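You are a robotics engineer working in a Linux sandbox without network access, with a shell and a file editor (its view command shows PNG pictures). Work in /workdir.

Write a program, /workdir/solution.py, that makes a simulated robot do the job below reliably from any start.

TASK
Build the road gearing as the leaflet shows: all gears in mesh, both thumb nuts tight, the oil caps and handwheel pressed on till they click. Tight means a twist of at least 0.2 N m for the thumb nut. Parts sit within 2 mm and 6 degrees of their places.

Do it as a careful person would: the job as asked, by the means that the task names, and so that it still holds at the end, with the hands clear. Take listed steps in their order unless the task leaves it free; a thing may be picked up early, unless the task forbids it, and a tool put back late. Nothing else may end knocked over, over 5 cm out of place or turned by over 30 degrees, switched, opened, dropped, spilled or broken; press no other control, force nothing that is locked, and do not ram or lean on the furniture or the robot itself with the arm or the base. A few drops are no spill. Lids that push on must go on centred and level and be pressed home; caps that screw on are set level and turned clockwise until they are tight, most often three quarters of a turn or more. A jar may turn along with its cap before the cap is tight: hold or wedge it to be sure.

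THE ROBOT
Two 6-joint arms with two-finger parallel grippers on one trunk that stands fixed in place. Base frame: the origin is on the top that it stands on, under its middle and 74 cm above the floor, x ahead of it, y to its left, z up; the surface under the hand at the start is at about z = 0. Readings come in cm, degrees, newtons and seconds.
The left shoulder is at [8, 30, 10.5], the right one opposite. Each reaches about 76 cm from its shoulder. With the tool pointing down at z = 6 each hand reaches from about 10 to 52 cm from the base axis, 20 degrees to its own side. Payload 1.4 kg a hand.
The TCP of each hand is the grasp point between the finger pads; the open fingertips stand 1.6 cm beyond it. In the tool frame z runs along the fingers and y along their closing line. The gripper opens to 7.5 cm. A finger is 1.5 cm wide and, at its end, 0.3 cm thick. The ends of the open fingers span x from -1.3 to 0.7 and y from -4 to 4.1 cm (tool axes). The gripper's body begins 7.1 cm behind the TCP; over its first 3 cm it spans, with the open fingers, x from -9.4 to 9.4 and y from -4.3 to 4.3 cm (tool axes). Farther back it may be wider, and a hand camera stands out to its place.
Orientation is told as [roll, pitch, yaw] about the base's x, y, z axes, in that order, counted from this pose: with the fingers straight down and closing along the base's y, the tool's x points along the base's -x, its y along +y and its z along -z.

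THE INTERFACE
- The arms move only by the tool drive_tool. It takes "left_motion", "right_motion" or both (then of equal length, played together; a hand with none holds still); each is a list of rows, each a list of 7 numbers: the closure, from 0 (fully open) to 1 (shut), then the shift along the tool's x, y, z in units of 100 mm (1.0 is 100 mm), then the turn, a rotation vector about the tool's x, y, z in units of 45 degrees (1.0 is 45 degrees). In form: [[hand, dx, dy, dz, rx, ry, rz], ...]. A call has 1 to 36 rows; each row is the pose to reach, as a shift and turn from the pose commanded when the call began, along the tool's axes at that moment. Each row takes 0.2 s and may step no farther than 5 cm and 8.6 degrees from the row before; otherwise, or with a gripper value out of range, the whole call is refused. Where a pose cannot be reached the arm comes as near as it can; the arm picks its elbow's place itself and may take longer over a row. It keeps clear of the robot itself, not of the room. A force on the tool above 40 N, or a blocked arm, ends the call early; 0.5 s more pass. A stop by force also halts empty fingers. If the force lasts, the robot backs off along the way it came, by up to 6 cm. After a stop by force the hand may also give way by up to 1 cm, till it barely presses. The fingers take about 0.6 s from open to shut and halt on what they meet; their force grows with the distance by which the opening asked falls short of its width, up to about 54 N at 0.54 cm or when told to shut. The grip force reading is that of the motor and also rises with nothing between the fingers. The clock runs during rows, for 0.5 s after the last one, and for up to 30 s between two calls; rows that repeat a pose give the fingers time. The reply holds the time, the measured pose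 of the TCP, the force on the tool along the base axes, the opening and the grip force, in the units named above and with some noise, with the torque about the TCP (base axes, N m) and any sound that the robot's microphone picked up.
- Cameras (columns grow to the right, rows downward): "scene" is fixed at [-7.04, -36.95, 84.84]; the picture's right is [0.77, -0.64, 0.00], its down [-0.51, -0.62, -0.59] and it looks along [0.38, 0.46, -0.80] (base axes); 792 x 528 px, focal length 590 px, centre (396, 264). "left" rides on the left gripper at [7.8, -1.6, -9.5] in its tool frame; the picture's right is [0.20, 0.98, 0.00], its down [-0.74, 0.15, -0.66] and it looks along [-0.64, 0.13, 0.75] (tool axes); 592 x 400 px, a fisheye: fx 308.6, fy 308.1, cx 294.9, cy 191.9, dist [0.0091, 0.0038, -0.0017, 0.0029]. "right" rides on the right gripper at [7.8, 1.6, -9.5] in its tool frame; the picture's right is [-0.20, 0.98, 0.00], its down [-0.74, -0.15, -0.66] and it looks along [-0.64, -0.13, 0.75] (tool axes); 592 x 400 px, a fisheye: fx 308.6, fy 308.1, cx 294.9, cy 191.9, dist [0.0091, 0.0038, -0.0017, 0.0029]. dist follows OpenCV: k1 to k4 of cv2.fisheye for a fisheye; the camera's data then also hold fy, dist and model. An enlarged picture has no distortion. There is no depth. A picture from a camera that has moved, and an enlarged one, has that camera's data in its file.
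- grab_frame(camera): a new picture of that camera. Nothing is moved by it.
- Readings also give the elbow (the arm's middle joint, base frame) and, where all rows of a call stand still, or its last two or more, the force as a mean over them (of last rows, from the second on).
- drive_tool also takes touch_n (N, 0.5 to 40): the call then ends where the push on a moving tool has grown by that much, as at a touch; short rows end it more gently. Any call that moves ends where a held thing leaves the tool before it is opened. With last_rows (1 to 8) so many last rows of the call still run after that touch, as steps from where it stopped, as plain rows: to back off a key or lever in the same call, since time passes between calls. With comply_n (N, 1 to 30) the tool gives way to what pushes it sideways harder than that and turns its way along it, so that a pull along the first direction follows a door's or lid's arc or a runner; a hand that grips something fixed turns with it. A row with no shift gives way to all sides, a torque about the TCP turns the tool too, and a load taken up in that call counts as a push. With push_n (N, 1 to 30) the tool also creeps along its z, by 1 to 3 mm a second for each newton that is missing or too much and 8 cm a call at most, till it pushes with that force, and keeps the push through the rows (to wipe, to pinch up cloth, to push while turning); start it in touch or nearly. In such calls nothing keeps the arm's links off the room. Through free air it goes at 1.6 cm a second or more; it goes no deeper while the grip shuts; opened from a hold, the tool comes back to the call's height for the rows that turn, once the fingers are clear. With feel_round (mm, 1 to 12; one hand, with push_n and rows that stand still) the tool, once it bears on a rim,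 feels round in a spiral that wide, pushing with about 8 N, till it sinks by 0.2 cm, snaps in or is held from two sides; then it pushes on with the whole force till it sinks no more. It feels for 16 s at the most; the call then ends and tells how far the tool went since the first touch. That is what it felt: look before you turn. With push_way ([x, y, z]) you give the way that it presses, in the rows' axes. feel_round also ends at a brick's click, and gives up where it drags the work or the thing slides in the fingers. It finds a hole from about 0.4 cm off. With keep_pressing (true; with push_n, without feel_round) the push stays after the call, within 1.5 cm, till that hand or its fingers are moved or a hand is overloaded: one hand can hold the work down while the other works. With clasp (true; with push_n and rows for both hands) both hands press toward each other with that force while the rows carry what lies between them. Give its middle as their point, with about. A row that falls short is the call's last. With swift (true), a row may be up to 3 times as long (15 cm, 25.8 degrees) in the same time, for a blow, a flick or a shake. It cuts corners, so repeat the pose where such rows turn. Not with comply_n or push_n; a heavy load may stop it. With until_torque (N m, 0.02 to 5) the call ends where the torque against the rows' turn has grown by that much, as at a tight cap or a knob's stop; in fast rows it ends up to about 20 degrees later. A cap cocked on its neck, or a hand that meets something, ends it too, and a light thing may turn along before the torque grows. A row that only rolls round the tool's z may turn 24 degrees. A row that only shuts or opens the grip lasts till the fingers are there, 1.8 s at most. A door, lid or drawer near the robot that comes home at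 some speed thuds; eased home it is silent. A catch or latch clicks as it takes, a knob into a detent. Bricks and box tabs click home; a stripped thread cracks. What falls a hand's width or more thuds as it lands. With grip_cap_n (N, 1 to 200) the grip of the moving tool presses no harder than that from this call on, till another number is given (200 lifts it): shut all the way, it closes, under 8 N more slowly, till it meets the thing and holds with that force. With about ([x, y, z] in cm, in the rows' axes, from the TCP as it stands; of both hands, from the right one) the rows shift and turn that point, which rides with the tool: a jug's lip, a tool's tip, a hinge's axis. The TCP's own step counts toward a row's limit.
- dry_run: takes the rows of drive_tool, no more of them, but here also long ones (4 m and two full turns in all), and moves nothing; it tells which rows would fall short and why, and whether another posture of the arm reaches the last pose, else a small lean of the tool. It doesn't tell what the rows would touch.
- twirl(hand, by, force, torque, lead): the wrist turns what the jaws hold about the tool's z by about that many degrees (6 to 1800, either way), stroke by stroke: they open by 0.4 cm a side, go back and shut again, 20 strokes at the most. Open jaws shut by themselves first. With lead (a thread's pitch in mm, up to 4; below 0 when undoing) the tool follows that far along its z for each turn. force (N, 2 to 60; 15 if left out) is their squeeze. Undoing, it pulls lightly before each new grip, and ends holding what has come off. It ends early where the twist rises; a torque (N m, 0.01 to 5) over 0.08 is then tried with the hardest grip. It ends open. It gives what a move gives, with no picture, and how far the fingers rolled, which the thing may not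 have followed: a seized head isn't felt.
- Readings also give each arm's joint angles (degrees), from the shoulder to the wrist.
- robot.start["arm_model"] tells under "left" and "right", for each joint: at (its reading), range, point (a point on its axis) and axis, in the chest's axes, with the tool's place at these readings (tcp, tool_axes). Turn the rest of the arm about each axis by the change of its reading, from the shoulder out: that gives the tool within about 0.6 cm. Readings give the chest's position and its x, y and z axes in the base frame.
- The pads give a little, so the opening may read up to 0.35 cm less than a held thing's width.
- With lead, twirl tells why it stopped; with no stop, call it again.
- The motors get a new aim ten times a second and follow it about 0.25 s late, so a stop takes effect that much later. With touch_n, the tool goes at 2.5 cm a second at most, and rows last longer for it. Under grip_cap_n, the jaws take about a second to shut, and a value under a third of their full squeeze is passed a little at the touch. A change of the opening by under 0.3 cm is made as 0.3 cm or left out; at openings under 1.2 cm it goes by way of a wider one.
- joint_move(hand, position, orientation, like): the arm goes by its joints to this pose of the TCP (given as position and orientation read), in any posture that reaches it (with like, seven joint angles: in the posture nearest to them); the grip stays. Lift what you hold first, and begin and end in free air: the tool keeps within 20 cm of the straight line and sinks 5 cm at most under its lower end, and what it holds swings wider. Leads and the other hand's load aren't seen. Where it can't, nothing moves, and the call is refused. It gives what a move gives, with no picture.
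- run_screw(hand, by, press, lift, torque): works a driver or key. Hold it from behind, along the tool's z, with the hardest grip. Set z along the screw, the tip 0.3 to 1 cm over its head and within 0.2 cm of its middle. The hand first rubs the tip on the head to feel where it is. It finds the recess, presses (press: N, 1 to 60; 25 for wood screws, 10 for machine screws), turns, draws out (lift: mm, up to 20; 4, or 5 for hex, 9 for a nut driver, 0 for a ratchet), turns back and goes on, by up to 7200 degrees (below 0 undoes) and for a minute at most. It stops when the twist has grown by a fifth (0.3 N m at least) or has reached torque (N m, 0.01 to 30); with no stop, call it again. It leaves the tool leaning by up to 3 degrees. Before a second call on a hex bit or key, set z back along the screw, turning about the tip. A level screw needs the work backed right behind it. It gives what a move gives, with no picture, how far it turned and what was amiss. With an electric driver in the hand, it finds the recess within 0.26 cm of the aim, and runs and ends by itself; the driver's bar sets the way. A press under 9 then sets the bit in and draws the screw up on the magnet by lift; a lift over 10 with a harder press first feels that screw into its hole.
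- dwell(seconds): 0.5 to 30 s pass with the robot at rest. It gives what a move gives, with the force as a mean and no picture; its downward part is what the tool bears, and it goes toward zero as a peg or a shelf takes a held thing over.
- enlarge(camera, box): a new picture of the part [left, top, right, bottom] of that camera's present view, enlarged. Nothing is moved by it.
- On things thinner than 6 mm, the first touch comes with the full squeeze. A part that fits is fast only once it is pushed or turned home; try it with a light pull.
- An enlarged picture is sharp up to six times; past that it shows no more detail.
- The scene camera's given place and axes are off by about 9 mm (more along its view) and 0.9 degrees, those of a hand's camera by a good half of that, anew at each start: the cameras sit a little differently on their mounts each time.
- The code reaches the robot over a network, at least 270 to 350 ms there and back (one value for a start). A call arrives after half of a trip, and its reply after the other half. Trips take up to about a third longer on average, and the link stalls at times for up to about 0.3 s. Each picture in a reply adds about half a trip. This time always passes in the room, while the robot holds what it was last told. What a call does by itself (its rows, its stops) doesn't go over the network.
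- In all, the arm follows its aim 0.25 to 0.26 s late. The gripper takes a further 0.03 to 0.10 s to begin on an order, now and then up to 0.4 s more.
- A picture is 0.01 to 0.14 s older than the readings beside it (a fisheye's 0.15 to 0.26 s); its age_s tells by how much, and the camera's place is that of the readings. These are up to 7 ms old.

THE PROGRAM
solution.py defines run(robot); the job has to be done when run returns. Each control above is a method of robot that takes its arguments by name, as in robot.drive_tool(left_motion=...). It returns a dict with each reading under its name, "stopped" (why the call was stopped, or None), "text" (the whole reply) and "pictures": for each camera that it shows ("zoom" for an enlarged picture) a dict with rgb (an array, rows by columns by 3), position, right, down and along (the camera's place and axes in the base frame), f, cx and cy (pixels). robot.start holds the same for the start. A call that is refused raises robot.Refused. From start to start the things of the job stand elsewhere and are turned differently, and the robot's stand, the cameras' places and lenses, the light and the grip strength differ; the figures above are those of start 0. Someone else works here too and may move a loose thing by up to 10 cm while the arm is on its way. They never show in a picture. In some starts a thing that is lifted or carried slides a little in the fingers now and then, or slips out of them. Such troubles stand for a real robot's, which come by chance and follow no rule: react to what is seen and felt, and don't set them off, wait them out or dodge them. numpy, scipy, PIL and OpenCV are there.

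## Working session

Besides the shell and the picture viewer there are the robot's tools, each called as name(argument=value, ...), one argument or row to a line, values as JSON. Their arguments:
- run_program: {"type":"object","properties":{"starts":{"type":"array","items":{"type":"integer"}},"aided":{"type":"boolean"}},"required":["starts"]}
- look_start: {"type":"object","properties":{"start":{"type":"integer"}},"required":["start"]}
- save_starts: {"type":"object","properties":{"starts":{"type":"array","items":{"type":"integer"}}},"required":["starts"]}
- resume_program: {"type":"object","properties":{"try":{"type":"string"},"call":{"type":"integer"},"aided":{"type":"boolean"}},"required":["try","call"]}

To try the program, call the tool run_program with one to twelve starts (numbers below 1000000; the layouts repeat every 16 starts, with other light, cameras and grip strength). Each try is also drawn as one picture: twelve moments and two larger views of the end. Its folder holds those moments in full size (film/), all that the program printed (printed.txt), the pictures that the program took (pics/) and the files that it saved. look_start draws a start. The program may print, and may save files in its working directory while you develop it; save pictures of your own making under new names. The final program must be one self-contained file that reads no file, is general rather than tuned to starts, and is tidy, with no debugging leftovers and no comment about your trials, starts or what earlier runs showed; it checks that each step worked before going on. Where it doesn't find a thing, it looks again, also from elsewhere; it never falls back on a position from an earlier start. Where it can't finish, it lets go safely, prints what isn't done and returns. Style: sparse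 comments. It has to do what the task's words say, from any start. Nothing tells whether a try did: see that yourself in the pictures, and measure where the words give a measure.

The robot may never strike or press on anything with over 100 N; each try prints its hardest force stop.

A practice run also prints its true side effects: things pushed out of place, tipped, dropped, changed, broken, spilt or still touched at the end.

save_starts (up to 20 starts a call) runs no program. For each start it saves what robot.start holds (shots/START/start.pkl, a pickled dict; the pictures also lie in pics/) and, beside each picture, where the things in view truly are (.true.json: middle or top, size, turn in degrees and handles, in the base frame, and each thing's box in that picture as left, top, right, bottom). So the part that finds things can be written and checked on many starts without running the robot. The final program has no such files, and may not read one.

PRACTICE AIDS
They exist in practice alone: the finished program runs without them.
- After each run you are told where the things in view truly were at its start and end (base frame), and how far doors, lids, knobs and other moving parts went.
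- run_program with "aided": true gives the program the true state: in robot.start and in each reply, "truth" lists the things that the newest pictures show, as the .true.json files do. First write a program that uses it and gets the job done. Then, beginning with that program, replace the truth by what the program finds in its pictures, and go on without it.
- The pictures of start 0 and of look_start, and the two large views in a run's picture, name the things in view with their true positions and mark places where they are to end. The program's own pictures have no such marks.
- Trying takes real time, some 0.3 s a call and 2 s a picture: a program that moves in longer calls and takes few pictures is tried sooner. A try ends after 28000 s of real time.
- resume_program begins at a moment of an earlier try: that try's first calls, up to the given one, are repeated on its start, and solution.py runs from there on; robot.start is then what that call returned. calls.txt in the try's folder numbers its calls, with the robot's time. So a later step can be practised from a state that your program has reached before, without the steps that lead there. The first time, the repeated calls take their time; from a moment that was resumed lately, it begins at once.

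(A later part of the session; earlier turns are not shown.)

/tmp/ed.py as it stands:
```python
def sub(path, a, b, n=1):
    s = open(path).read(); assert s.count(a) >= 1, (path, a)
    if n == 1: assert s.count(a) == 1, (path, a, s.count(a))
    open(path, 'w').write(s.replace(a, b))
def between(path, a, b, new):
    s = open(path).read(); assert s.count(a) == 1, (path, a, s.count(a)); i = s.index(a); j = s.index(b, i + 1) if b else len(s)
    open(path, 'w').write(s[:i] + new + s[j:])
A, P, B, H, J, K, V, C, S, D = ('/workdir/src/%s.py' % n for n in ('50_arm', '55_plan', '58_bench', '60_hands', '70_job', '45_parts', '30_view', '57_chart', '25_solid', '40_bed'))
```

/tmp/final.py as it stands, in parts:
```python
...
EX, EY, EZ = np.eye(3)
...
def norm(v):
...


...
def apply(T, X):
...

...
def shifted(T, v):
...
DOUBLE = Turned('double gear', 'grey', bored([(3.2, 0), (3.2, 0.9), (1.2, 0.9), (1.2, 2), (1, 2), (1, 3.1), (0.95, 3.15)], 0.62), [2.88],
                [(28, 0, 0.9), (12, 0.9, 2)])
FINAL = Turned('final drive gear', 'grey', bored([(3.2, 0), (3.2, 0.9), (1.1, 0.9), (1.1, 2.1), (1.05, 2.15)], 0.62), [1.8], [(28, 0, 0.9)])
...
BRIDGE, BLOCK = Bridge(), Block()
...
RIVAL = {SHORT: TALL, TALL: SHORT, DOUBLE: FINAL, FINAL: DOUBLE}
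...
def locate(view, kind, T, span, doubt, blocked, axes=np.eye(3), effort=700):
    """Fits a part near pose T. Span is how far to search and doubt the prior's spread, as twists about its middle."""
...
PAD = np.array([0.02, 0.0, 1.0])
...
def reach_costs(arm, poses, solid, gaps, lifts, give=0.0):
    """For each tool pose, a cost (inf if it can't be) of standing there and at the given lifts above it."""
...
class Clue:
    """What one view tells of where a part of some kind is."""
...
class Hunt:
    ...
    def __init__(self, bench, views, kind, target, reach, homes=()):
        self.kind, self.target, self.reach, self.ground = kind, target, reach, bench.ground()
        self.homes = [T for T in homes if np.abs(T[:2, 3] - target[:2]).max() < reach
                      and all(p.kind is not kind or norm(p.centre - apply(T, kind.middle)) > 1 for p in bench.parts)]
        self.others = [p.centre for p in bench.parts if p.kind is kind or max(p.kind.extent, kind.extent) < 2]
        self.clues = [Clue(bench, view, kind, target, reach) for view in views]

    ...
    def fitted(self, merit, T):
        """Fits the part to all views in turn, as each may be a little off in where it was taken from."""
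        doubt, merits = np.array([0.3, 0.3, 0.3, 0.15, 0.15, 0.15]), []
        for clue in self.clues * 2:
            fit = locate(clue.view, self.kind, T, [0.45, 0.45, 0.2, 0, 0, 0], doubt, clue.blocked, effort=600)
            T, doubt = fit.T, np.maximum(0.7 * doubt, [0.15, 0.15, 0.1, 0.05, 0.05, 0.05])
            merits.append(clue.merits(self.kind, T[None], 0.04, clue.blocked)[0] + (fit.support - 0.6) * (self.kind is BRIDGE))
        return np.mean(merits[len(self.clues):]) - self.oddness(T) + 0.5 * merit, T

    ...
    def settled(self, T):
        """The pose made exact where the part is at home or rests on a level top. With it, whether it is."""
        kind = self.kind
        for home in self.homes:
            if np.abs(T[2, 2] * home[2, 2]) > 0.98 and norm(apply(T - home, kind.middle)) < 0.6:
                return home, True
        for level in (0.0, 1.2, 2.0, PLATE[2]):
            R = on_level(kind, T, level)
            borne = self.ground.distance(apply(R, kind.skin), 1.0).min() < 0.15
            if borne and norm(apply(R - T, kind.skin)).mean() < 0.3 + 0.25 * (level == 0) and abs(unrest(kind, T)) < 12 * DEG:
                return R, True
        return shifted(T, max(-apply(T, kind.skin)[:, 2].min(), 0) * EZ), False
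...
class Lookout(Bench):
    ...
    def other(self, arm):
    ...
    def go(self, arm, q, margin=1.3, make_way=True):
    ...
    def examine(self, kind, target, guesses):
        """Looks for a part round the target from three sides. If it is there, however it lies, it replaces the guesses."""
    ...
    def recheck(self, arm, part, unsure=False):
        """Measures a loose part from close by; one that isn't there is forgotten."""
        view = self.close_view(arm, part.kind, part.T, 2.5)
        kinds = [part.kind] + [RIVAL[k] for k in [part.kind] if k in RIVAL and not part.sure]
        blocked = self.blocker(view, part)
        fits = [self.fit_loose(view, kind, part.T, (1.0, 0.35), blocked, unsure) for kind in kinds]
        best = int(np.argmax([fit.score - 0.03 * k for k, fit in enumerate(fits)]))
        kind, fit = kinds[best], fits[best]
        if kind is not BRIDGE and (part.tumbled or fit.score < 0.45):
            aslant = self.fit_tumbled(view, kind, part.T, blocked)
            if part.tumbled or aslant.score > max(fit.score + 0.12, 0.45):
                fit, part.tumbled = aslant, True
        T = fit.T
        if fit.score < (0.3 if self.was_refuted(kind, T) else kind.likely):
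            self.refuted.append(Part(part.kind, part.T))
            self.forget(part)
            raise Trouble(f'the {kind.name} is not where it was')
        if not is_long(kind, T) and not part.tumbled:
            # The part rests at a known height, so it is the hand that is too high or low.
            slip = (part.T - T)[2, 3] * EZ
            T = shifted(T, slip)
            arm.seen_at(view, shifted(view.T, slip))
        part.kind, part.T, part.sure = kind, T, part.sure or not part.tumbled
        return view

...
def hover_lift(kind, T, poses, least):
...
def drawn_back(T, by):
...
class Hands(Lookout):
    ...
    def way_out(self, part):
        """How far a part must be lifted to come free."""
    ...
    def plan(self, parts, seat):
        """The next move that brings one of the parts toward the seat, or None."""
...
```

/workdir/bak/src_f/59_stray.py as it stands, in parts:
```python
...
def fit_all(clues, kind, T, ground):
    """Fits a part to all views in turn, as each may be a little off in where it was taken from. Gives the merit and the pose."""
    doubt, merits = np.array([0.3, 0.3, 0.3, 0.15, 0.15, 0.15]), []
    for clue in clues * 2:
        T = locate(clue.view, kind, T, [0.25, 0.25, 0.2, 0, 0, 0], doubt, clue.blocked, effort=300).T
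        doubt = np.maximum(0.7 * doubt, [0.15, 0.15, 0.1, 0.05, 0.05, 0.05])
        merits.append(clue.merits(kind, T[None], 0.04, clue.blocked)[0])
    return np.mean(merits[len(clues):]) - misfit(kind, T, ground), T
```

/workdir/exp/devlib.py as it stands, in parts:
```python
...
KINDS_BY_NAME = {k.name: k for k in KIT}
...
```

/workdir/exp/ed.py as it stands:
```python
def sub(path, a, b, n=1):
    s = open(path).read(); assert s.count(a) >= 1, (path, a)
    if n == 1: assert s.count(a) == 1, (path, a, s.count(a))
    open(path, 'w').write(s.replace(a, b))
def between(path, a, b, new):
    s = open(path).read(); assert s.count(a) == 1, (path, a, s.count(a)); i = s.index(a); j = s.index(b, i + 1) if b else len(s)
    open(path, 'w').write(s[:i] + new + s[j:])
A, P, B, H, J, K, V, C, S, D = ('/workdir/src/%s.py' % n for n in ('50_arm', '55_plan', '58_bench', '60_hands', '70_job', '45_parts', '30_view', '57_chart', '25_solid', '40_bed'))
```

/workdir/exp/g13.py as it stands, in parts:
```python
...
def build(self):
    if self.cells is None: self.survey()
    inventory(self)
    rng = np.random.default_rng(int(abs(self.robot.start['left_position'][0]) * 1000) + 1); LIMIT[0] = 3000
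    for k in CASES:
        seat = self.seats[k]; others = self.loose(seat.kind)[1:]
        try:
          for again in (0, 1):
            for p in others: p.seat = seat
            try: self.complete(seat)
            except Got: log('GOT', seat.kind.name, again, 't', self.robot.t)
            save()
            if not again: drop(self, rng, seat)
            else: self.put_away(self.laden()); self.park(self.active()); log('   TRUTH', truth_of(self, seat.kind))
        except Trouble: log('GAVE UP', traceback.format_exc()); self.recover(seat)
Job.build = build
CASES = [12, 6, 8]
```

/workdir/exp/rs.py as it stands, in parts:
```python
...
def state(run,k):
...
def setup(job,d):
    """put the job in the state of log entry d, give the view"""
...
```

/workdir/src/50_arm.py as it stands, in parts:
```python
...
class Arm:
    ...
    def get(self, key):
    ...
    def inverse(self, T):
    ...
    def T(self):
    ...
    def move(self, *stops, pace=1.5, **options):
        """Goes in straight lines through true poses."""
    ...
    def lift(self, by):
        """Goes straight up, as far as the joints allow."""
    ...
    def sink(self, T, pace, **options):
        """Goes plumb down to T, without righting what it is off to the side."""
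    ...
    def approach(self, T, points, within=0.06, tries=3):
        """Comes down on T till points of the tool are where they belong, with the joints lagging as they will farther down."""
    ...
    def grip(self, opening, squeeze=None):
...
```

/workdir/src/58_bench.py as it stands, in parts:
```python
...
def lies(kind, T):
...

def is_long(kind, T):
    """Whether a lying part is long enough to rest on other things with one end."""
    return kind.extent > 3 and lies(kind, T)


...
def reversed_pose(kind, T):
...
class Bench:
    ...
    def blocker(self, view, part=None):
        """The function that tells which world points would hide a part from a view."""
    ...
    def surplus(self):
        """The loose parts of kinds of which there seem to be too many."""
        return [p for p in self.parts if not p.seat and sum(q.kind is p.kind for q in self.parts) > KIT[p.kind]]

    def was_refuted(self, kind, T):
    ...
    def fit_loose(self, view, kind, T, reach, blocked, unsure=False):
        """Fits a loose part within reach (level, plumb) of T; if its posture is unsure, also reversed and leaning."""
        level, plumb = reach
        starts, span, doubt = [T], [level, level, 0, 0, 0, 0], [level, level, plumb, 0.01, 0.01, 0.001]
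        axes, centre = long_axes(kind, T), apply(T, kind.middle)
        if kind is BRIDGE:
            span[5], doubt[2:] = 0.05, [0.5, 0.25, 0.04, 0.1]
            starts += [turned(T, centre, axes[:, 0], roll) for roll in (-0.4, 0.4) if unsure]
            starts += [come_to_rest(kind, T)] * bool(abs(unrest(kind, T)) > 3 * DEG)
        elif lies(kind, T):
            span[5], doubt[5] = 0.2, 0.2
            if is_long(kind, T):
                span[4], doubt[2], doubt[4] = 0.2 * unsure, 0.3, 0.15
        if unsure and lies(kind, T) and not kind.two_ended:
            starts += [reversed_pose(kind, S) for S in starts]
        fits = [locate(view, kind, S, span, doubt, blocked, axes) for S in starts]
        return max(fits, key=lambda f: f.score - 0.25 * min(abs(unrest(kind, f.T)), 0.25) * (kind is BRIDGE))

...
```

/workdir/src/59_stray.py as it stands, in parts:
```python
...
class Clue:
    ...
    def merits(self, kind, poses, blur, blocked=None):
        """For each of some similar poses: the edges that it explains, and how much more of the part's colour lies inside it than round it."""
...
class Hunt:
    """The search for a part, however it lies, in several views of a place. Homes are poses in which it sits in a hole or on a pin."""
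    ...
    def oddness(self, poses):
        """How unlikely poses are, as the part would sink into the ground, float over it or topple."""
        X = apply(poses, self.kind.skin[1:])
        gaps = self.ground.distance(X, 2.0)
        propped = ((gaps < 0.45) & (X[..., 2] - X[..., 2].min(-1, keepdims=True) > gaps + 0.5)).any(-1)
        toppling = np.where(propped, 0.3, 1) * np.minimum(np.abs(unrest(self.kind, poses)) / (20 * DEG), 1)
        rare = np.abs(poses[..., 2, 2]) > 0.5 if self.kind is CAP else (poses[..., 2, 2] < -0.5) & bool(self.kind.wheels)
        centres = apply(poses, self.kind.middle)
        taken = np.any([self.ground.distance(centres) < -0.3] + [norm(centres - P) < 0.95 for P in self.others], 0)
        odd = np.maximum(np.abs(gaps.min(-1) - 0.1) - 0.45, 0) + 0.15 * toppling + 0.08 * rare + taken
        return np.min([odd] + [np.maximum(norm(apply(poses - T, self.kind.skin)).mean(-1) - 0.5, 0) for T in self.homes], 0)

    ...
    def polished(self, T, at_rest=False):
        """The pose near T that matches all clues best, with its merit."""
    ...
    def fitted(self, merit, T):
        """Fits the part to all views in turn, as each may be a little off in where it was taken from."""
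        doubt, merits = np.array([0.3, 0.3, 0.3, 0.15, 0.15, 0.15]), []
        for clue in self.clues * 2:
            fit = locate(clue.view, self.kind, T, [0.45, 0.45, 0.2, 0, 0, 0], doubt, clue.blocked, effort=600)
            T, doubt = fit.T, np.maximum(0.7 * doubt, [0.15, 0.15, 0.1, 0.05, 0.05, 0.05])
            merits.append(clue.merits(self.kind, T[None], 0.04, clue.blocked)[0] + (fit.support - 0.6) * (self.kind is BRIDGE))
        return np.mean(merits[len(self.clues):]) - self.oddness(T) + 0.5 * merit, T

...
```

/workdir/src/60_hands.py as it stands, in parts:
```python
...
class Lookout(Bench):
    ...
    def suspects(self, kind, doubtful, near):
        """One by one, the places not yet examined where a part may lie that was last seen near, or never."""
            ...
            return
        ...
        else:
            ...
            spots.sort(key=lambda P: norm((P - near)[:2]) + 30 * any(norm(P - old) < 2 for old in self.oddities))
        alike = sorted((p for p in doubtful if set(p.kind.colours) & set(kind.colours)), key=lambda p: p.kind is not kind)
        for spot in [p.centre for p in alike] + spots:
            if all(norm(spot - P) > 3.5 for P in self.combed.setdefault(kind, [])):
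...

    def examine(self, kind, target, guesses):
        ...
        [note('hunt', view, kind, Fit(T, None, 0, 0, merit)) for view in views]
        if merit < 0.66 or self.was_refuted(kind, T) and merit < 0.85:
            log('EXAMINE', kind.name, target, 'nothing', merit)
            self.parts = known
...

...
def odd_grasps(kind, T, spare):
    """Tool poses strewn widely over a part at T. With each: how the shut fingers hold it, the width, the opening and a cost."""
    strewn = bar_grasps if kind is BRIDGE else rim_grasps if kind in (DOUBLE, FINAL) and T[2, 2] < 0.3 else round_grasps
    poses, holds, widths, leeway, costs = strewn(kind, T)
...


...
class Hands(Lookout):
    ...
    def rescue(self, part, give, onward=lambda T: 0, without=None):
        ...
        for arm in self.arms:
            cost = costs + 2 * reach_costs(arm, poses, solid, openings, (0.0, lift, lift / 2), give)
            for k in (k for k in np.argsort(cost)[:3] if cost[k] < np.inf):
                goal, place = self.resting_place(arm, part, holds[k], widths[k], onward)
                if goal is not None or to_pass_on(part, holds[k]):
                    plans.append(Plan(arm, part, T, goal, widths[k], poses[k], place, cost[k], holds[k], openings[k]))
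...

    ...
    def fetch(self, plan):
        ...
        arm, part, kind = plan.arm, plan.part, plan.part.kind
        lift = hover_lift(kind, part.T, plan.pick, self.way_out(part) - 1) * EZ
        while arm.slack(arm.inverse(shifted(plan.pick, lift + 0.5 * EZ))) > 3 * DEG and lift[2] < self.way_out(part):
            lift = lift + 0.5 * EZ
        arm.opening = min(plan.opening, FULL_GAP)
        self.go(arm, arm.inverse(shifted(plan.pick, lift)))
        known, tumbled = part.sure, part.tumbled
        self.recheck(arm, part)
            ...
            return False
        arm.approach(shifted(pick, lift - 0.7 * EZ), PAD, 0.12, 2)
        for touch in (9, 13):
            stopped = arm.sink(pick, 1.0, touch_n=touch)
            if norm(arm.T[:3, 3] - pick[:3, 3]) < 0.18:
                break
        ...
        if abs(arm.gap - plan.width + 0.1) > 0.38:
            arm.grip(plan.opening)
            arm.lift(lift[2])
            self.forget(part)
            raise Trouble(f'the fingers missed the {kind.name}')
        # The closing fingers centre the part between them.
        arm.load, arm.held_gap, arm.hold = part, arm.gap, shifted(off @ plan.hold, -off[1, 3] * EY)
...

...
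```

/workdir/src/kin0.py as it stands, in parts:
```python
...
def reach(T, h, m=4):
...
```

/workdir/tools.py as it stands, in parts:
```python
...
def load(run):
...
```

```bash
cd /workdir; cat > exp/h2.py <<'EOF'
from rs import *
import glob
ims = []
for run, ids in (('040_start15', (178, 191, 204)), ('040_start2', (115, 128, 140, 166, 176)), ('040_start4', (113, 127)), ('040_start5', (160,))):
    job = state(run, sorted(glob.glob(f'runs/{run}/state_*.pkl'))[0].split('_')[-1][:-4]); L = load('/workdir/runs/' + run)
    for i in ids:
        d = L[i]
        if d['tag'] != 'look': print(i, d['tag']); continue
        v = setup(job, d); kind = KINDS_BY_NAME[d['kind']]; part = min((p for p in job.parts if p.kind is kind), key=lambda p: norm(p.centre - d['fit'][:3, 3])); bl = job.blocker(v, part)
        a = job.fit_loose(v, kind, part.T, (1, .35), bl)
        r = job.fit_loose(v, kind.blurred, part.T, (1, .35), bl); b = job.fit_loose(v, kind, r.T, (.3, .35), bl)
        r2 = locate(v, kind.blurred, part.T, [1, 1, .6, 0, 0, .15 * lies(kind, part.T)], [1, 1, .6, .03, .03, .15], bl, effort=3000); c = locate(v, kind, r2.T, [.2, .2, .2, 0, 0, 0], [.3, .3, .3, .03, .03, .05], bl)
        e = locate(v, kind, part.T, [1, 1, .7, 0, 0, .12 * lies(kind, part.T)], [1, 1, .6, .03, .03, .15], bl, effort=5000)
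        print(run, i, *['| %.2f %.2f %s' % (f.score, f.support, apply(f.T, kind.middle) - part.centre) for f in (a, b, c, e)])
EOF
./py exp/h2.py; sed -n '/^def edge_scores/,/^def refine/p' src/30_view.py
```

```text
040_start15 178 | 0.29 0.43 [-0.45 -0.12  0.04] | 0.30 0.45 [-0.25  0.23  0.03] | 0.46 0.57 [ 0.11 -0.47 -0.71] | 0.49 0.61 [ 0.1  -0.46 -0.69]
040_start15 191 | 0.25 0.38 [-0.2  -0.1  -0.11] | 0.27 0.41 [-0.14  0.33 -0.06] | 0.53 0.66 [ 0.19 -0.33 -0.74] | 0.52 0.65 [ 0.19 -0.31 -0.71]
040_start15 204 | 0.27 0.44 [-0.34 -0.08 -0.  ] | 0.26 0.43 [-0.31  0.11  0.  ] | 0.49 0.60 [ 0.21 -0.36 -0.74] | 0.45 0.52 [ 0.23 -0.34 -0.74]
040_start2 115 | 0.49 0.59 [-0.   -0.47 -0.22] | 0.47 0.65 [-0.01 -0.43 -0.14] | 0.48 0.55 [-0.   -0.46 -0.2 ] | 0.49 0.62 [ 0.   -0.48 -0.24]
040_start2 128 | 0.67 0.56 [ 0.28 -0.16 -0.3 ] | 0.67 0.55 [ 0.25 -0.14 -0.29] | 0.68 0.59 [ 0.22 -0.15 -0.28] | 0.65 0.66 [ 0.41 -0.24 -0.38]
040_start2 140 | 0.46 0.52 [ 0.06 -0.12 -0.09] | 0.46 0.52 [ 0.08 -0.17 -0.11] | 0.43 0.58 [ 0.08 -0.2  -0.11] | 0.43 0.62 [ 0.08 -0.22 -0.12]
040_start2 166 | 0.66 0.74 [ 0.14 -0.53 -0.47] | 0.66 0.73 [ 0.11 -0.53 -0.46] | 0.66 0.77 [ 0.19 -0.56 -0.5 ] | 0.65 0.77 [ 0.28 -0.58 -0.55]
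040_start2 176 | 0.66 0.72 [ 0.23 -0.08 -0.42] | 0.67 0.64 [ 0.17 -0.05 -0.4 ] | 0.67 0.75 [ 0.2  -0.07 -0.41] | 0.67 0.77 [ 0.24 -0.09 -0.43]
040_start4 113 | 0.51 0.65 [0.28 0.42 0.11] | 0.51 0.68 [0.29 0.43 0.1 ] | 0.46 0.67 [0.27 0.4  0.16] | 0.51 0.65 [0.28 0.42 0.11]
040_start4 127 | 0.51 0.69 [0.27 0.44 0.08] | 0.50 0.64 [0.31 0.45 0.06] | 0.44 0.64 [0.26 0.42 0.15] | 0.51 0.67 [0.29 0.43 0.08]
040_start5 160 | 0.26 0.39 [-0.49  0.28  0.09] | 0.32 0.33 [-0.26  0.31 -0.15] | 0.52 0.57 [ 0.17  0.1  -0.81] | 0.50 0.56 [ 0.15  0.12 -0.76]
def edge_scores(view, poses, c, sigma):
    """How well the contour lies on edges, for each of the similar world poses."""
    M = inv(view.T) @ poses
    _, n = image_normals(view, M[len(M) // 2], c)
    uv = view.pixels(apply(M, c.X))
    doubled = np.stack([n[:, 0] ** 2 - n[:, 1] ** 2, 2 * n[:, 0] * n[:, 1]], 1)
    value = (view.sample(uv, view.tensor(sigma)) * doubled).sum(-1)
    seen = view.shows(uv)
    return (value * seen).sum(1) / (seen.sum(1) + 0.15 * len(n) + 1)


def scatter(n):
    """Evenly spread points in the cube from -1 to 1 of seven dimensions, the middle one at the centre."""
    k = np.arange(n)[:, None] - n // 2
    return (0.5 + k * [0.8191725, 0.6710436, 0.4142136, 0.7320508, 0.2360680, 0.5497005, 0.6457513]) % 1 * 2 - 1


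def search(view, T, frame, c, span, count=500, roll=0.0, keep=4):
    """The pose where the contour fits best, within twists of up to span in frame and a roll about its own z."""
    F, size = inv(frame) @ T, view.scale(frame[:3, 3])
    lever = np.sqrt((norm(apply(F, c.X)) ** 2).mean())
    gain = size * np.array([1, 1, 1, lever, lever, lever, norm(c.X[:, :2]).mean()])
    seeds, span = np.zeros((1, 7)), np.append(span, roll)
    for _ in range(4):
        widths = np.sort(2 * span * gain)[::-1]
        step = max((widths[:n].prod() / (count / len(seeds))) ** (1 / n) for n in (1, 2, 3, 4))
        d = (seeds[:, None] + scatter(count // len(seeds)) * span).reshape(-1, 7)
        poses = frame @ twist(d[:, :6]) @ F @ pose(spin(EZ, d[:, 6]))
        scores = edge_scores(view, poses, c, max(0.45 * step, 1.0))
        best, span, seeds = poses[scores.argmax()], np.minimum(span, 1.1 * step / gain), []
        if step < max(2.5, 0.05 * size):
            break
        for _ in range(keep):
            seeds.append(d[scores.argmax()])
            scores = np.where((np.abs(d - seeds[-1]) <= span + 1e-9).all(1), -9, scores)
        seeds = np.array(seeds)
    return best
```

```bash
cd /workdir; ./py - <<'EOF'
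from ed import *
Y='/workdir/src/59_stray.py'
sub(B, '''        if unsure and lies(kind, T) and not kind.two_ended:
            starts += [reversed_pose(kind, S) for S in starts]
        fits = [locate(view, kind, S, span, doubt, blocked, axes) for S in starts]
''', '''        if on_its_back(kind, T):
            span[2], doubt[2] = 0.8, 0.6
        elif unsure and lies(kind, T) and not kind.two_ended:
            starts += [reversed_pose(kind, S) for S in starts]
        fits = [locate(view, kind, S, span, doubt, blocked, axes, 5000 if span[2] else 700) for S in starts]
''')
sub(B, '''def is_long(kind, T):''', '''def on_its_back(kind, T):
    """Whether a gear lies so that its hub is out of the fingers' reach."""
    return kind in (DOUBLE, FINAL) and T[2, 2] < 0.3


def is_long(kind, T):''')
sub(H, "rim_grasps if kind in (DOUBLE, FINAL) and T[2, 2] < 0.3 else", "rim_grasps if on_its_back(kind, T) else")
sub(Y, '''        odd = np.maximum(np.abs(gaps.min(-1) - 0.1) - 0.45, 0) + 0.15''', '''        leeway = 0.45 + 0.012 * max(norm(self.target) - 20, 0)
        odd = np.maximum(np.abs(gaps.min(-1) - 0.1) - leeway, 0) + 0.15''')
sub(Y, '''            merits.append(clue.merits(self.kind, T[None], 0.04, clue.blocked)[0] + (fit.support - 0.6) * (self.kind is BRIDGE))
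''', '''            # A flat part's rim fits either side up; what tells them apart is edges that aren't there.
            sound = fit.support - 0.6 if self.kind is BRIDGE else 1.5 * np.clip(fit.score + fit.support - 1.3, -0.25, 0.2) * (self.kind in (DOUBLE, FINAL))
            merits.append(clue.merits(self.kind, T[None], 0.04, clue.blocked)[0] + sound)
''')
sub(B, "        return [p for p in self.parts if not p.seat and sum(", "        return [p for p in self.parts if not (p.seat or p.moves) and sum(")
sub(H, "key=lambda p: p.kind is not kind)\n", "key=lambda p: (p.kind is not kind, 0 if near is None else norm(p.centre - near)))\n")
sub(H, '''        if merit < 0.66 or self.was_refuted(kind, T) and merit < 0.85:
''', '''        rivals = [(Hunt(self, views, p.kind, target, 5), p.T) for p in guesses if found and p.kind is RIVAL.get(kind)]
        if merit < max([0.85 if self.was_refuted(kind, T) else 0.66] + [other.fitted(*other.polished(S))[0] for other, S in rivals]):
''')
sub(H, '''        lift = hover_lift(kind, part.T, plan.pick, self.way_out(part) - 1) * EZ
''', '''        lift, back = hover_lift(kind, part.T, plan.pick, self.way_out(part) - 1) * EZ, 2.0 * on_its_back(kind, part.T)
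''')
sub(H, '''        self.go(arm, arm.inverse(shifted(plan.pick, lift)))
        known,''', '''        self.go(arm, arm.inverse(shifted(drawn_back(plan.pick, back), lift)))
        known,''')
sub(H, '''        arm.approach(shifted(pick, lift - 0.7 * EZ), PAD, 0.12, 2)
        for touch in (9, 13):
            stopped = arm.sink(pick, 1.0, touch_n=touch)
''', '''        arm.approach(shifted(drawn_back(pick, back), (lift - 0.7 * EZ) * (not back)), PAD, 0.12, 2)
        for touch in (9, 13):
            stopped = arm.move(pick, pace=0.5, touch_n=touch) if back else arm.sink(pick, 1.0, touch_n=touch)
''')
sub(H, '''            arm.grip(plan.opening)
            arm.lift(lift[2])
''', '''            arm.grip(plan.opening)
            if back:
                arm.move(drawn_back(arm.T, back), pace=0.4, learn=0)
            arm.lift(lift[2])
''')
sub(H, '''            cost = costs + 2 * reach_costs(arm, poses, solid, openings, (0.0, lift, lift / 2), give)
''', '''            cost = costs + 2 * reach_costs(arm, poses, solid, openings, (0.0, lift, lift / 2), give)
            if on_its_back(kind, T):
                cost += reach_costs(arm, drawn_back(poses, 2.0), solid, openings, (0.0, lift), give)
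''')
EOF
sed -n '/    def trace/,/    def move/p' src/50_arm.py; sed -n '/    def drive/,/    def trace/p' src/50_arm.py; ./py exp/h1.py 040_start4:150,160 040_start2:163 040_start15:175 040_start5:580,747 | cut -c1-110
```

```text
    def trace(self, poses, pace=1.5, **options):
        """Goes through true poses that lie close together."""
        path = self.inverse(np.array(poses) @ inv(self.fix))
        if self.slack(path).min() < 0:
            raise Trouble(f'the {self.name} arm is at its limit')
        return self.follow(path, pace, **options)

    def move(self, *stops, pace=1.5, **options):
    def drive(self, poses, **options):
        """Plays poses (as the robot reads them), one a row. Returns why it stopped, or None."""
        poses = list(poses)
        if self.squeeze is not None:
            options['grip_cap_n'] = self.squeeze
        while poses:
            rows = self.rows(poses[:36])
            self.reply = self.robot.drive_tool(**{f'{self.name}_motion': rows}, **options)
            self.command, poses = poses[len(rows) - 1], poses[len(rows):]
            self.clicked |= any(sound in str(self.reply.get('heard')) for sound in ('snap', 'click'))
            stopped = self.reply['stopped'] or (UNREACHED if UNREACHED in self.reply['text'] else None)
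            if stopped:
                log('  stopped:', stopped[:150], self.get('contact_force'))
                self.command = self.reading()
            if stopped == UNREACHED:
                self.caution = min(self.caution + 0.4, 2.0)
            if self.load and self.gap < self.held_gap - 0.5:
                raise Trouble(f'the {self.load.kind.name} slipped out of the fingers')
            if stopped:
                return stopped
        return None

    def play(self, path, pace=3.5, rest=1, **options):
        """Follows a dense path of joint readings, easing in and out; pace is in cm a row."""
        poses = self.root @ joints_to_pose(path)
        hops = untwist(inv(poses[:-1]) @ poses[1:])
        effort = np.maximum(norm(hops[:, :3]) / pace, norm(hops[:, 3:]) / min(7.5 * DEG, pace * 4 * DEG))
        length = np.concatenate([[0], np.cumsum(effort + 1e-9)])
        n = int(np.ceil(length[-1])) + (2 if length[-1] > 1.5 else 0)
        speed = np.minimum(np.minimum(np.arange(1, n + 1), np.arange(n, 0, -1)) / 2, 1)
        marks = np.cumsum(speed) / speed.sum() * length[-1]
        q = np.stack([np.interp(marks, length, path[:, j]) for j in range(6)], 1)
        poses = list(self.root @ joints_to_pose(q))
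        return self.drive(poses + poses[-1:] * rest, **options)

    def follow(self, path, pace, learn=0.45, **options):
        """Plays a path a little ahead of the joints' friction, and learns from where a free move comes to rest."""
        lead = LAG * np.clip(np.diff(path, axis=0) / np.abs(np.diff(path, axis=0)).max(1, initial=1e-9)[:, None] * 12, -1, 1)
        stopped = self.play(np.vstack([self.read_joints(self.command), path[1:] + lead]), pace, **options)
        if learn and not stopped:
            felt = self.root @ joints_to_pose(self.q + lead[-1])
            self.command = self.command @ twist(learn * untwist(inv(self.command) @ felt))
        return stopped

    def travel(self, stops, pace=3.5):
        """Goes by joints through the given joint readings."""
        self.fix = np.eye(4)
        stopped = self.follow(joint_path([self.q, *stops]), pace)
        if stopped:
            raise Trouble(f'the {self.name} arm was stopped: {stopped}')

    def trace(self, poses, pace=1.5, **options):
040_start4 150 final  tilt   1 [ 28.71 -31.04   1.61] merit 0.62 score 0.46 support 0.61
040_start4 150 final  tilt 179 [ 28.69 -31.05   0.36] merit 1.01 score 0.66 support 0.77
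040_start4 150 double tilt   1 [ 28.72 -31.05   2.07] merit 0.58 score 0.47 support 0.62
040_start4 150 double tilt 179 [ 28.68 -31.05  -0.13] merit -0.01 score 0.66 support 0.77
040_start4 160 final  tilt   0 [ 5.06 25.68  0.92] merit 1.39 score 0.62 support 0.76
040_start4 160 final  tilt 180 [ 5.06 25.68 -0.33] merit -0.65 score 0.70 support 0.90
040_start4 160 double tilt   0 [ 5.06 25.68  1.42] merit 1.65 score 0.69 support 0.88
040_start4 160 double tilt 175 [ 4.08 25.73  0.89] merit -0.45 score 0.10 support 0.17
040_start2 163 final  tilt 179 [ 19.57 -45.68   0.82] merit 1.17 score 0.65 support 0.82
040_start2 163 final  tilt   1 [ 19.58 -45.66   2.07] merit 0.65 score 0.47 support 0.64
040_start2 163 double tilt 179 [ 19.57 -45.69   0.32] merit 0.62 score 0.65 support 0.82
040_start2 163 double tilt   1 [ 19.58 -45.66   2.56] merit 0.66 score 0.48 support 0.65
040_start15 175 double tilt 140 [ 22.84 -39.35   1.77] merit 1.25 score 0.63 support 0.70
040_start15 175 double tilt   5 [ 24.18 -39.69   1.39] merit -0.11 score 0.06 support 0.23
040_start15 175 final  tilt 140 [ 23.15 -39.4    2.16] merit 0.97 score 0.61 support 0.70
040_start15 175 final  tilt   4 [ 24.68 -40.06   2.26] merit -0.14 score 0.06 support 0.25
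040_start5 580 final  tilt   1 [ 32.19 -36.95   1.4 ] merit 0.58 score 0.45 support 0.57
040_start5 580 final  tilt 179 [ 32.16 -36.96   0.18] merit 0.80 score 0.63 support 0.73
040_start5 580 double tilt   4 [ 32.15 -37.01   1.74] merit 0.36 score 0.45 support 0.59
040_start5 580 double tilt 179 [ 32.15 -36.96  -0.32] merit -1.25 score 0.63 support 0.74
040_start5 747 final  tilt 138 [  2.83 -13.57   3.99] merit 0.53 score 0.38 support 0.74
040_start5 747 final  tilt   6 [  3.26 -14.53   1.44] merit -2.87 score 0.09 support 0.25
040_start5 747 double tilt 138 [  2.51 -13.57   3.61] merit 0.01 score 0.35 support 0.71
040_start5 747 double tilt   8 [  5.13 -14.03   1.7 ] merit -1.08 score 0.04 support 0.18
```

```bash
cd /workdir; ./py - <<'EOF'
from ed import *
Y='/workdir/src/59_stray.py'
sub(Y, "1.5 * np.clip(fit.score + fit.support - 1.3, -0.25, 0.2) * (self.kind in (DOUBLE, FINAL))", "1.5 * np.clip(fit.score + fit.support - 1.1, 0, 0.4) * bool(self.kind.radius > 3)")
sub('/workdir/exp/g13.py', "CASES = [12, 6, 8]", "CASES = [8, 6]")
sub('/workdir/exp/g13.py', "LIMIT[0] = 3000", "LIMIT[0] = 1700")
EOF
grep -n 'radius' src/45_parts.py | head -5; ./py exp/h1.py 040_start4:150 040_start5:580,747 | grep final | cut -c1-110; ./final /tmp/final.py; ./mk exp/full.py exp/g13.py; cp -r src bak/src_m
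```

```text
8:    """Creases and outlines, as seen from eye, of a section (radius, height) turned about z."""
60:        self.radius = max(d[0] for d in self.drums)
61:        self.extent = np.hypot(self.radius, self.height / 2)
96:    height, extent, radius, likely, levers = 1.48, 14.0, 1.2, 0.33, np.array([14, 1.4, 14])
141:def tube(radius, height, bore):
040_start4 150 final  tilt   1 [ 28.71 -31.04   1.61] merit 0.97 score 0.46 support 0.61
040_start4 150 final  tilt 179 [ 28.69 -31.05   0.36] merit 1.31 score 0.66 support 0.77
040_start5 580 final  tilt   1 [ 32.19 -36.95   1.4 ] merit 0.95 score 0.45 support 0.57
040_start5 580 final  tilt 179 [ 32.16 -36.96   0.18] merit 1.10 score 0.63 support 0.73
040_start5 747 final  tilt 138 [  2.83 -13.57   3.99] merit 0.87 score 0.38 support 0.74
040_start5 747 final  tilt   6 [  3.26 -14.53   1.44] merit -2.49 score 0.09 support 0.25
unused in rim_grasps {'kind'}
unused in edges {'step', 'eye'}
once: ['__add__', 'run']
undefined: set() lines 2949 widest 170
```

run_program(
  starts=[5,2,4,15],
  aided=true,
)

```text
start 5: the program ran to its end; ended at 991 s after 460 calls; force stops 0; side effects: none; picture: runs/041_start5/film.png
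truly, at the start (base frame, cm): stub axle middle [34.5, -16.8, 3.7], turned -90.0 degrees; stub axle middle [34.5, -21.0, 3.7], turned -90.0 degrees; stub axle middle [34.5, -25.2, 3.7], turned -90.0 degrees; pinion shaft middle [22.7, -32.9, 4.1], turned 169.0 degrees; short spacer middle [44.9, -8.4, 0.5], turned 18.0 degrees; tall spacer middle [21.9, 25.6, 1.0], turned 52.0 degrees; double gear middle [30.5, 29.3, 1.6], turned 104.0 degrees; double gear middle [43.9, 14.5, 1.6], turned -77.0 degrees; final drive gear middle [46.3, 31.9, 1.1], turned 24.0 degrees; bearing bridge middle [36.5, 4.4, 1.9], turned -90.0 degrees; pillar middle [28.5, -17.5, 4.6], turned -90.0 degrees; pillar middle [28.5, -24.5, 4.6], turned -90.0 degrees; thumb nut middle [43.4, -39.2, 0.7], turned 67.0 degrees; thumb nut middle [5.3, -10.5, 0.7], turned 90.0 degrees; oil cap middle [18.4, 11.1, 0.9], turned -3.0 degrees; oil cap middle [15.8, -13.0, 0.9], turned 92.0 degrees
truly, at the end (base frame, cm): stub axle middle [34.5, -16.8, 3.7], turned -90.0 degrees; stub axle middle [34.5, -21.0, 3.7], turned -90.0 degrees; stub axle middle [34.5, -25.2, 3.7], turned -90.0 degrees; pinion shaft middle [22.7, -32.9, 4.1], turned 169.0 degrees; short spacer middle [44.9, -8.4, 0.5], turned 18.0 degrees; tall spacer middle [21.9, 25.6, 1.0], turned 52.0 degrees; double gear middle [24.8, 36.1, 1.6], turned -81.0 degrees; double gear middle [43.9, 14.5, 1.6], turned -77.0 degrees; final drive gear middle [57.7, -38.1, 1.1], turned 12.0 degrees; bearing bridge middle [36.5, 4.4, 1.9], turned -90.0 degrees; pillar middle [28.5, -17.5, 4.6], turned -90.0 degrees; pillar middle [28.5, -24.5, 4.6], turned -90.0 degrees; thumb nut middle [43.4, -39.2, 0.7], turned 67.0 degrees; thumb nut middle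 [5.3, -10.5, 0.7], turned 90.0 degrees; oil cap middle [18.4, 11.1, 0.9], turned -3.0 degrees; oil cap middle [15.8, -13.0, 0.9], turned 92.0 degrees

start 2: the program ran to its end; ended at 629 s after 289 calls; force stops 0; side effects: none; picture: runs/041_start2/film.png
truly, at the start (base frame, cm): stub axle middle [34.5, -11.8, 3.7], turned -90.0 degrees; stub axle middle [34.5, -16.0, 3.7], turned -90.0 degrees; stub axle middle [34.5, -20.2, 3.7], turned -90.0 degrees; pinion shaft middle [24.5, -27.8, 4.1], turned -153.0 degrees; short spacer middle [43.7, 9.4, 0.5], turned -33.0 degrees; tall spacer middle [44.9, 21.2, 1.0], turned 1.0 degrees; double gear middle [20.4, 38.0, 1.6], turned 101.0 degrees; double gear middle [30.7, 48.0, 1.6], turned 86.0 degrees; final drive gear middle [33.0, 32.1, 1.1], turned -102.0 degrees; bearing bridge middle [36.5, 9.4, 1.9], turned -90.0 degrees; pillar middle [28.5, -12.5, 4.6], turned -90.0 degrees; pillar middle [28.5, -19.5, 4.6], turned -90.0 degrees; thumb nut middle [13.1, 7.4, 0.7], turned -59.0 degrees; thumb nut middle [4.4, 8.0, 0.7], turned 102.0 degrees; oil cap middle [34.4, -28.8, 0.9], turned 65.0 degrees; oil cap middle [49.6, -14.2, 0.9], turned 4.0 degrees
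truly, at the end (base frame, cm): stub axle middle [34.5, -11.8, 3.7], turned -90.0 degrees; stub axle middle [34.5, -16.0, 3.7], turned -90.0 degrees; stub axle middle [34.5, -20.2, 3.7], turned -90.0 degrees; pinion shaft middle [24.5, -27.8, 4.1], turned -153.0 degrees; short spacer middle [43.7, 9.4, 0.5], turned -33.0 degrees; tall spacer middle [44.9, 21.2, 1.0], turned 1.0 degrees; double gear middle [12.5, 14.9, 1.6], turned 60.0 degrees; double gear middle [30.7, 48.0, 1.6], turned 86.0 degrees; final drive gear middle [12.4, -3.8, 1.1], turned -16.0 degrees; bearing bridge middle [36.5, 9.4, 1.9], turned -90.0 degrees; pillar middle [28.5, -12.5, 4.6], turned -90.0 degrees; pillar middle [28.5, -19.5, 4.6], turned -90.0 degrees; thumb nut middle [13.1, 7.4, 0.7], turned -59.0 degrees; thumb nut middle [4.4, 8.0, 0.7], turned 102.0 degrees; oil cap middle [34.4, -28.8, 0.9], turned 65.0 degrees; oil cap middle [49.6, -14.2, 0.9], turned 4.0 degrees

start 4: the program ran to its end; ended at 602 s after 277 calls; force stops 0; side effects: none; picture: runs/041_start4/film.png
truly, at the start (base frame, cm): stub axle middle [34.5, -21.8, 3.7], turned -90.0 degrees; stub axle middle [34.5, -26.0, 3.7], turned -90.0 degrees; stub axle middle [34.5, -30.2, 3.7], turned -90.0 degrees; pinion shaft middle [48.5, -37.0, 4.1], turned 177.0 degrees; short spacer middle [42.1, 11.5, 0.5], turned 158.0 degrees; tall spacer middle [23.6, -18.5, 1.0], turned -4.0 degrees; double gear middle [11.8, 16.5, 1.6], turned 51.0 degrees; double gear middle [33.7, 22.7, 1.6], turned 109.0 degrees; final drive gear middle [44.4, 19.5, 1.1], turned -100.0 degrees; bearing bridge middle [36.5, -0.6, 1.9], turned -90.0 degrees; pillar middle [28.5, -22.5, 4.6], turned -90.0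 degrees; pillar middle [28.5, -29.5, 4.6], turned -90.0 degrees; thumb nut middle [13.2, -1.5, 0.7], turned -68.0 degrees; thumb nut middle [15.1, -22.1, 0.7], turned -16.0 degrees; oil cap middle [34.0, -17.1, 0.9], turned 3.0 degrees; oil cap middle [13.3, -29.6, 0.9], turned -10.0 degrees
truly, at the end (base frame, cm): stub axle middle [34.5, -21.8, 3.7], turned -90.0 degrees; stub axle middle [34.5, -26.0, 3.7], turned -90.0 degrees; stub axle middle [34.5, -30.2, 3.7], turned -90.0 degrees; pinion shaft middle [48.5, -37.0, 4.1], turned 177.0 degrees; short spacer middle [42.1, 11.5, 0.5], turned 158.0 degrees; tall spacer middle [23.6, -18.5, 1.0], turned -4.0 degrees; double gear middle [11.8, 16.5, 1.6], turned 51.0 degrees; double gear middle [21.5, 28.3, 1.6], turned 102.0 degrees; final drive gear middle [12.6, 7.5, 1.1], turned -104.0 degrees; bearing bridge middle [36.5, -0.6, 1.9], turned -90.0 degrees; pillar middle [28.5, -22.5, 4.6], turned -90.0 degrees; pillar middle [28.5, -29.5, 4.6], turned -90.0 degrees; thumb nut middle [13.2, -1.5, 0.7], turned -68.0 degrees; thumb nut middle [15.1, -22.1, 0.7], turned -16.0 degrees; oil cap middle [34.0, -17.1, 0.9], turned 3.0 degrees; oil cap middle [13.3, -29.6, 0.9], turned -10.0 degrees

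start 15: the program ran to its end; ended at 805 s after 367 calls; force stops 0; side effects: none; picture: runs/041_start15/film.png
truly, at the start (base frame, cm): stub axle middle [34.5, -21.8, 3.7], turned -90.0 degrees; stub axle middle [34.5, -26.0, 3.7], turned -90.0 degrees; stub axle middle [34.5, -30.2, 3.7], turned -90.0 degrees; pinion shaft middle [30.6, -19.8, 3.0], turned -44.0 degrees; short spacer middle [42.4, 17.5, 0.5], turned 134.0 degrees; tall spacer middle [43.8, 2.7, 1.0], turned -146.0 degrees; double gear middle [2.5, 10.9, 1.6], turned 85.0 degrees; double gear middle [32.7, 24.5, 1.6], turned 157.0 degrees; final drive gear middle [43.5, 32.9, 1.1], turned 3.0 degrees; bearing bridge middle [33.6, 1.9, 1.4], turned 96.0 degrees; pillar middle [28.5, -22.5, 4.6], turned -90.0 degrees; pillar middle [28.5, -29.5, 4.6], turned -90.0 degrees; thumb nut middle [44.6, -12.1, 0.7], turned 76.0 degrees; thumb nut middle [4.3, -15.9, 0.7], turned 92.0 degrees; oil cap middle [16.3, -6.1, 0.9], turned 63.0 degrees; oil cap middle [13.9, -9.7, 0.9], turned -167.0 degrees
truly, at the end (base frame, cm): stub axle middle [34.5, -21.8, 3.7], turned -90.0 degrees; stub axle middle [34.5, -26.0, 3.7], turned -90.0 degrees; stub axle middle [34.5, -30.2, 3.7], turned -90.0 degrees; pinion shaft middle [30.6, -19.8, 3.0], turned -44.0 degrees; short spacer middle [42.4, 17.5, 0.5], turned 134.0 degrees; tall spacer middle [43.8, 2.7, 1.0], turned -146.0 degrees; double gear middle [2.5, 10.9, 1.6], turned 85.0 degrees; double gear middle [21.3, 25.8, 1.6], turned 178.0 degrees; final drive gear middle [12.8, 1.2, 1.1], turned 76.0 degrees; bearing bridge middle [33.6, 1.9, 1.4], turned 96.0 degrees; pillar middle [28.5, -22.5, 4.6], turned -90.0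 degrees; pillar middle [28.5, -29.5, 4.6], turned -90.0 degrees; thumb nut middle [44.6, -12.1, 0.7], turned 76.0 degrees; thumb nut middle [4.3, -15.9, 0.7], turned 92.0 degrees; oil cap middle [16.3, -6.1, 0.9], turned 63.0 degrees; oil cap middle [13.9, -9.7, 0.9], turned -167.0 degrees
```

```bash
cd /workdir; for s in 2 4 15 5; do echo "== $s"; grep -E '^(DROP|GOT|TROUBLE|GAVE|   TRUTH|END)' runs/041_start$s/log.txt | grep -v 'GOT.* 0 t' | sed 's/ \[.advance.*//' | cut -c1-90 | head -18; done; sed -n '/^DROP final/,/^GAVE/p' runs/041_start5/log.txt | grep -v '^  bed\|^  bridge\|^  sight\|guess\|sight$\|found None\|hunt$' | cut -c1-140 | head -20
```

```text
== 2
DROP final drive gear 0.0 [17.62, -43.08, 6.95] 130.71
   TRUTH []
GOT final drive gear 1 t 362.9
GAVE UP Traceback (most recent call last):
DROP double gear 0.0 [24.33, -29.86, 6.83] 131.52
   TRUTH [([25.8, -30.8, 1.8], 140), ([5.2, 38.6, 1.6], 0)]
GOT double gear 1 t 604.2
   TRUTH [([-13.0, 5.4, 1.6], 0), ([5.2, 38.6, 1.6], 0)]
END NOT DONE t 628.7 calls 289
== 4
DROP final drive gear 0.0 [11.8, -41.67, 6.56] 134.52
   TRUTH []
GOT final drive gear 1 t 359.6
   TRUTH [([-12.9, 8.0, 1.1], 0)]
DROP double gear 0.0 [3.84, 29.53, 5.79] 143.1
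   TRUTH [([-13.7, 17.0, 1.6], 0), ([4.7, 31.8, 1.8], 140)]
GOT double gear 1 t 584.4
   TRUTH [([-13.7, 17.0, 1.6], 0), ([-4.0, 28.8, 1.6], 0)]
END NOT DONE t 601.8 calls 277
== 15
DROP final drive gear 0.0 [6.41, -41.01, 6.55] 134.38
   TRUTH []
TROUBLE the fingers missed the final drive gear 
GOT final drive gear 1 t 573.8
   TRUTH [([-12.7, 1.8, 1.1], 0)]
DROP double gear 0.0 [9.65, -43.77, 6.02] 140.2
   TRUTH [([-23.0, 11.5, 1.6], 0), ([11.3, -45.8, 1.8], 140)]
GOT double gear 1 t 783.6
   TRUTH [([-23.0, 11.5, 1.6], 0), ([-4.2, 26.4, 1.6], 0)]
END NOT DONE t 804.6 calls 367
== 5
DROP final drive gear 0.0 [29.16, -42.13, 5.9] 141.21
   TRUTH [([31.5, -42.6, 1.1], 180)]
TROUBLE the final drive gear is not where it was 
TROUBLE the fingers missed the final drive gear 
TROUBLE the final drive gear is not where it was 
TROUBLE the final drive gear is not where it was 
TROUBLE the final drive gear is not where it was 
TROUBLE the final drive gear is not where it was 
TROUBLE the final drive gear is not where it was 
TROUBLE the final drive gear is not where it was 
TROUBLE the final drive gear is not where it was 
TROUBLE the final drive gear is not where it was 
TROUBLE the final drive gear is not where it was 
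TROUBLE the final drive gear is not where it was 
GAVE UP Traceback (most recent call last):
DROP double gear 0.0 [23.55, -30.44, 6.09] 139.17
   TRUTH [([26.3, -31.0, 1.8], 140), ([18.4, 10.0, 1.6], 0)]
GOT double gear 1 t 968.5
DROP final drive gear 0.0 [29.16, -42.13, 5.9] 141.21
   TRUTH [([31.5, -42.6, 1.1], 180)]
CHECKPOINT 8 call 145 t 303.6 real 208
   #112 explore
  found final drive gear [31.62, -42.83, 1.25] 0.77
EXAMINE final drive gear [31.62, -42.83, 1.25] found 1.26 [31.39, -43.03, 1.1] tilt 178.5 False
RESCUE 0.0 final drive gear opening 2.4 width 0.9
RELAY final drive gear -7.15 right cost 9.51 from [31.39, -43.03, 1.1] to None slant [62.44] t 322.2
  aslant 0.2 13.47
   #121 look
  look [0.66] [0.36, 0.36, 0.0]
TROUBLE the final drive gear is not where it was  ['advance:2726', 'fetch:2433', 'recheck:2081']
   #122 explore
  found final drive gear [31.64, -42.99, 1.26] 0.77
EXAMINE final drive gear [31.64, -42.99, 1.26] found 1.43 [31.37, -42.99, 1.1] tilt 178.82 False
RESCUE 0.0 final drive gear opening 2.6 width 0.9
RELAY final drive gear -7.15 right cost 9.6 from [31.37, -42.99, 1.1] to None slant [59.58] t 358.2
  aslant 0.34 1.08
   #131 look
  look [0.68] [-0.5, 0.43, -0.18]
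```

```bash
cd /workdir; grep -A22 'GOT final drive gear 1' runs/041_start2/log.txt | cut -c1-170 | grep -v '~~\|\^^'; grep -B12 -A3 'TROUBLE the fingers missed' runs/041_start15/log.txt | grep -v '^  bed\|^  sight\|hunt$\|sight$' | cut -c1-150
```

```text
GOT final drive gear 1 t 362.9
   #96 hold
  hold 0.59 foot [0.03, -0.01, 0.04] turn [-0.16, 0.21, 0.02]
   HEARD thud call 170
  stopped: stopped in row 24 (left hand): the held thing left the tool; the commanded pose is now the measured one [-0.5, 0.7, 0.2]
GAVE UP Traceback (most recent call last):
  File "solution.py", line 3137, in build
    else: self.put_away(self.laden()); self.park(self.active()); log('   TRUTH', truth_of(self, seat.kind))
  File "solution.py", line 2639, in put_away
    self.set_down(arm, goal, place)
  File "solution.py", line 2564, in set_down
    self.go(arm, arm.inverse(shifted(like, hover_lift(part.kind, goal, like, 3.0) * EZ)))
  File "solution.py", line 1826, in go
    arm.travel(stops, 3.0 if arm.load else 4.0)
  File "solution.py", line 954, in travel
    stopped = self.follow(joint_path([self.q, *stops]), pace)
  File "solution.py", line 945, in follow
    stopped = self.play(np.vstack([self.read_joints(self.command), path[1:] + lead]), pace, **options)
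  File "solution.py", line 940, in play
EXAMINE final drive gear [7.56, -42.59, 1.16] found 1.2 [7.6, -42.45, 1.08] tilt 180.0 True
RESCUE 0.15 final drive gear opening 2.4 width 0.9
RELAY final drive gear -7.15 right cost 12.84 from [7.6, -42.45, 1.08] to None slant [60.59] t 385.5
   #153 look
  look [0.61] [-0.09, -0.31, -0.71]
  descent [0.02, -0.05, 0.04] F [-1.1, -0.6, 0.6]
  gap 0.0 of 0.9 force 31.9 [0.6, -0.5, 0.0]
TROUBLE the fingers missed the final drive gear  ['advance:2726', 'fetch:2458']
   #154 explore
    guess double gear  0.33 0.72
    guess final drive gear  0.33 0.71
```

```bash
cd /workdir; ./py - <<'EOF'
from ed import *
Y='/workdir/src/59_stray.py'
sub(H, "            if part.tumbled or aslant.score > max(fit.score + 0.12, 0.45):", "            if aslant.score > (fit.score - 0.05 if part.tumbled else max(fit.score + 0.12, 0.45)):")
sub(Y, '''        leeway = 0.45 + 0.012 * max(norm(self.target) - 20, 0)
        odd = np.maximum(np.abs(gaps.min(-1) - 0.1) - leeway, 0)''', '''        odd = np.maximum(np.abs(gaps.min(-1) - 0.1) - self.leeway, 0)''')
sub(Y, '''        self.clues = [Clue(bench''', '''        self.leeway = 0.45 + 0.012 * max(norm(target) - 20, 0)
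        self.clues = [Clue(bench''')
sub(Y, "< 0.3 + 0.25 * (level == 0) and", "< (0.3 if level else self.leeway + 0.1) and")
sub(Y, '''            sound = fit.support - 0.6 if self.kind is BRIDGE else 1.5 * np.clip(fit.score + fit.support - 1.1, 0, 0.4) * bool(self.kind.radius > 3)
''', '''            sound = 1.5 * np.clip(fit.score + fit.support - 1.1, 0, 0.4) if kind in (DOUBLE, FINAL) else (fit.support - 0.6) * (kind is BRIDGE)
''')
sub(Y, "        doubt, merits = np.array([0.3, 0.3, 0.3, 0.15, 0.15, 0.15]), []", "        kind, doubt, merits = self.kind, np.array([0.3, 0.3, 0.3, 0.15, 0.15, 0.15]), []")
sub(Y, "fit = locate(clue.view, self.kind, T, [0.45", "fit = locate(clue.view, kind, T, [0.45")
sub(Y, "merits.append(clue.merits(self.kind, T[None]", "merits.append(clue.merits(kind, T[None]")
EOF
./final /tmp/final.py; ./mk exp/full.py; ./py exp/t1.py 3 11 | grep 'END\|TROUBLE\|Trace'; cp -r src bak/src_n; cat exp/su.py
```

```text
unused in rim_grasps {'kind'}
unused in edges {'eye', 'step'}
once: ['__add__', 'run']
undefined: set() lines 2949 widest 170
END ALL DONE t 1358.1 calls 589
END ALL DONE t 1518.4 calls 660
import sys,re
for run in sys.argv[1:]:
    out=[];cur=None
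    for l in open(f'/workdir/runs/{run}/log.txt'):
        w=l.split()
        if not w: continue
        if w[0] in('MOUNT','RELAY','SCREW','PRESS'):
            cur=[w[0][0]+':'+(w[1][:4] if w[0]!='SCREW' else ''),[]]; out.append(cur)
        elif w[0]=='TROUBLE': out.append(['\n  !'+' '.join(w[1:]).split('[')[0][4:].strip()+'\n ',[]])
        elif cur and w[0]=='hold': cur[1].append(' h%d'%round(100*float(w[1])))
        elif cur and w[0] in('lower','peck','stroke','thread','lean'): cur[1].append(w[0][0] if w[0]!='lean' else '.')
        elif cur and w[0]=='placed': cur[1].append(' P%d'%round(100*float(w[-1])))
        elif w[0] in('END','WATCHDOG'): out.append([l.strip(),[]])
    print('==',run,' | '.join(a+''.join(b) for a,b in out))
```

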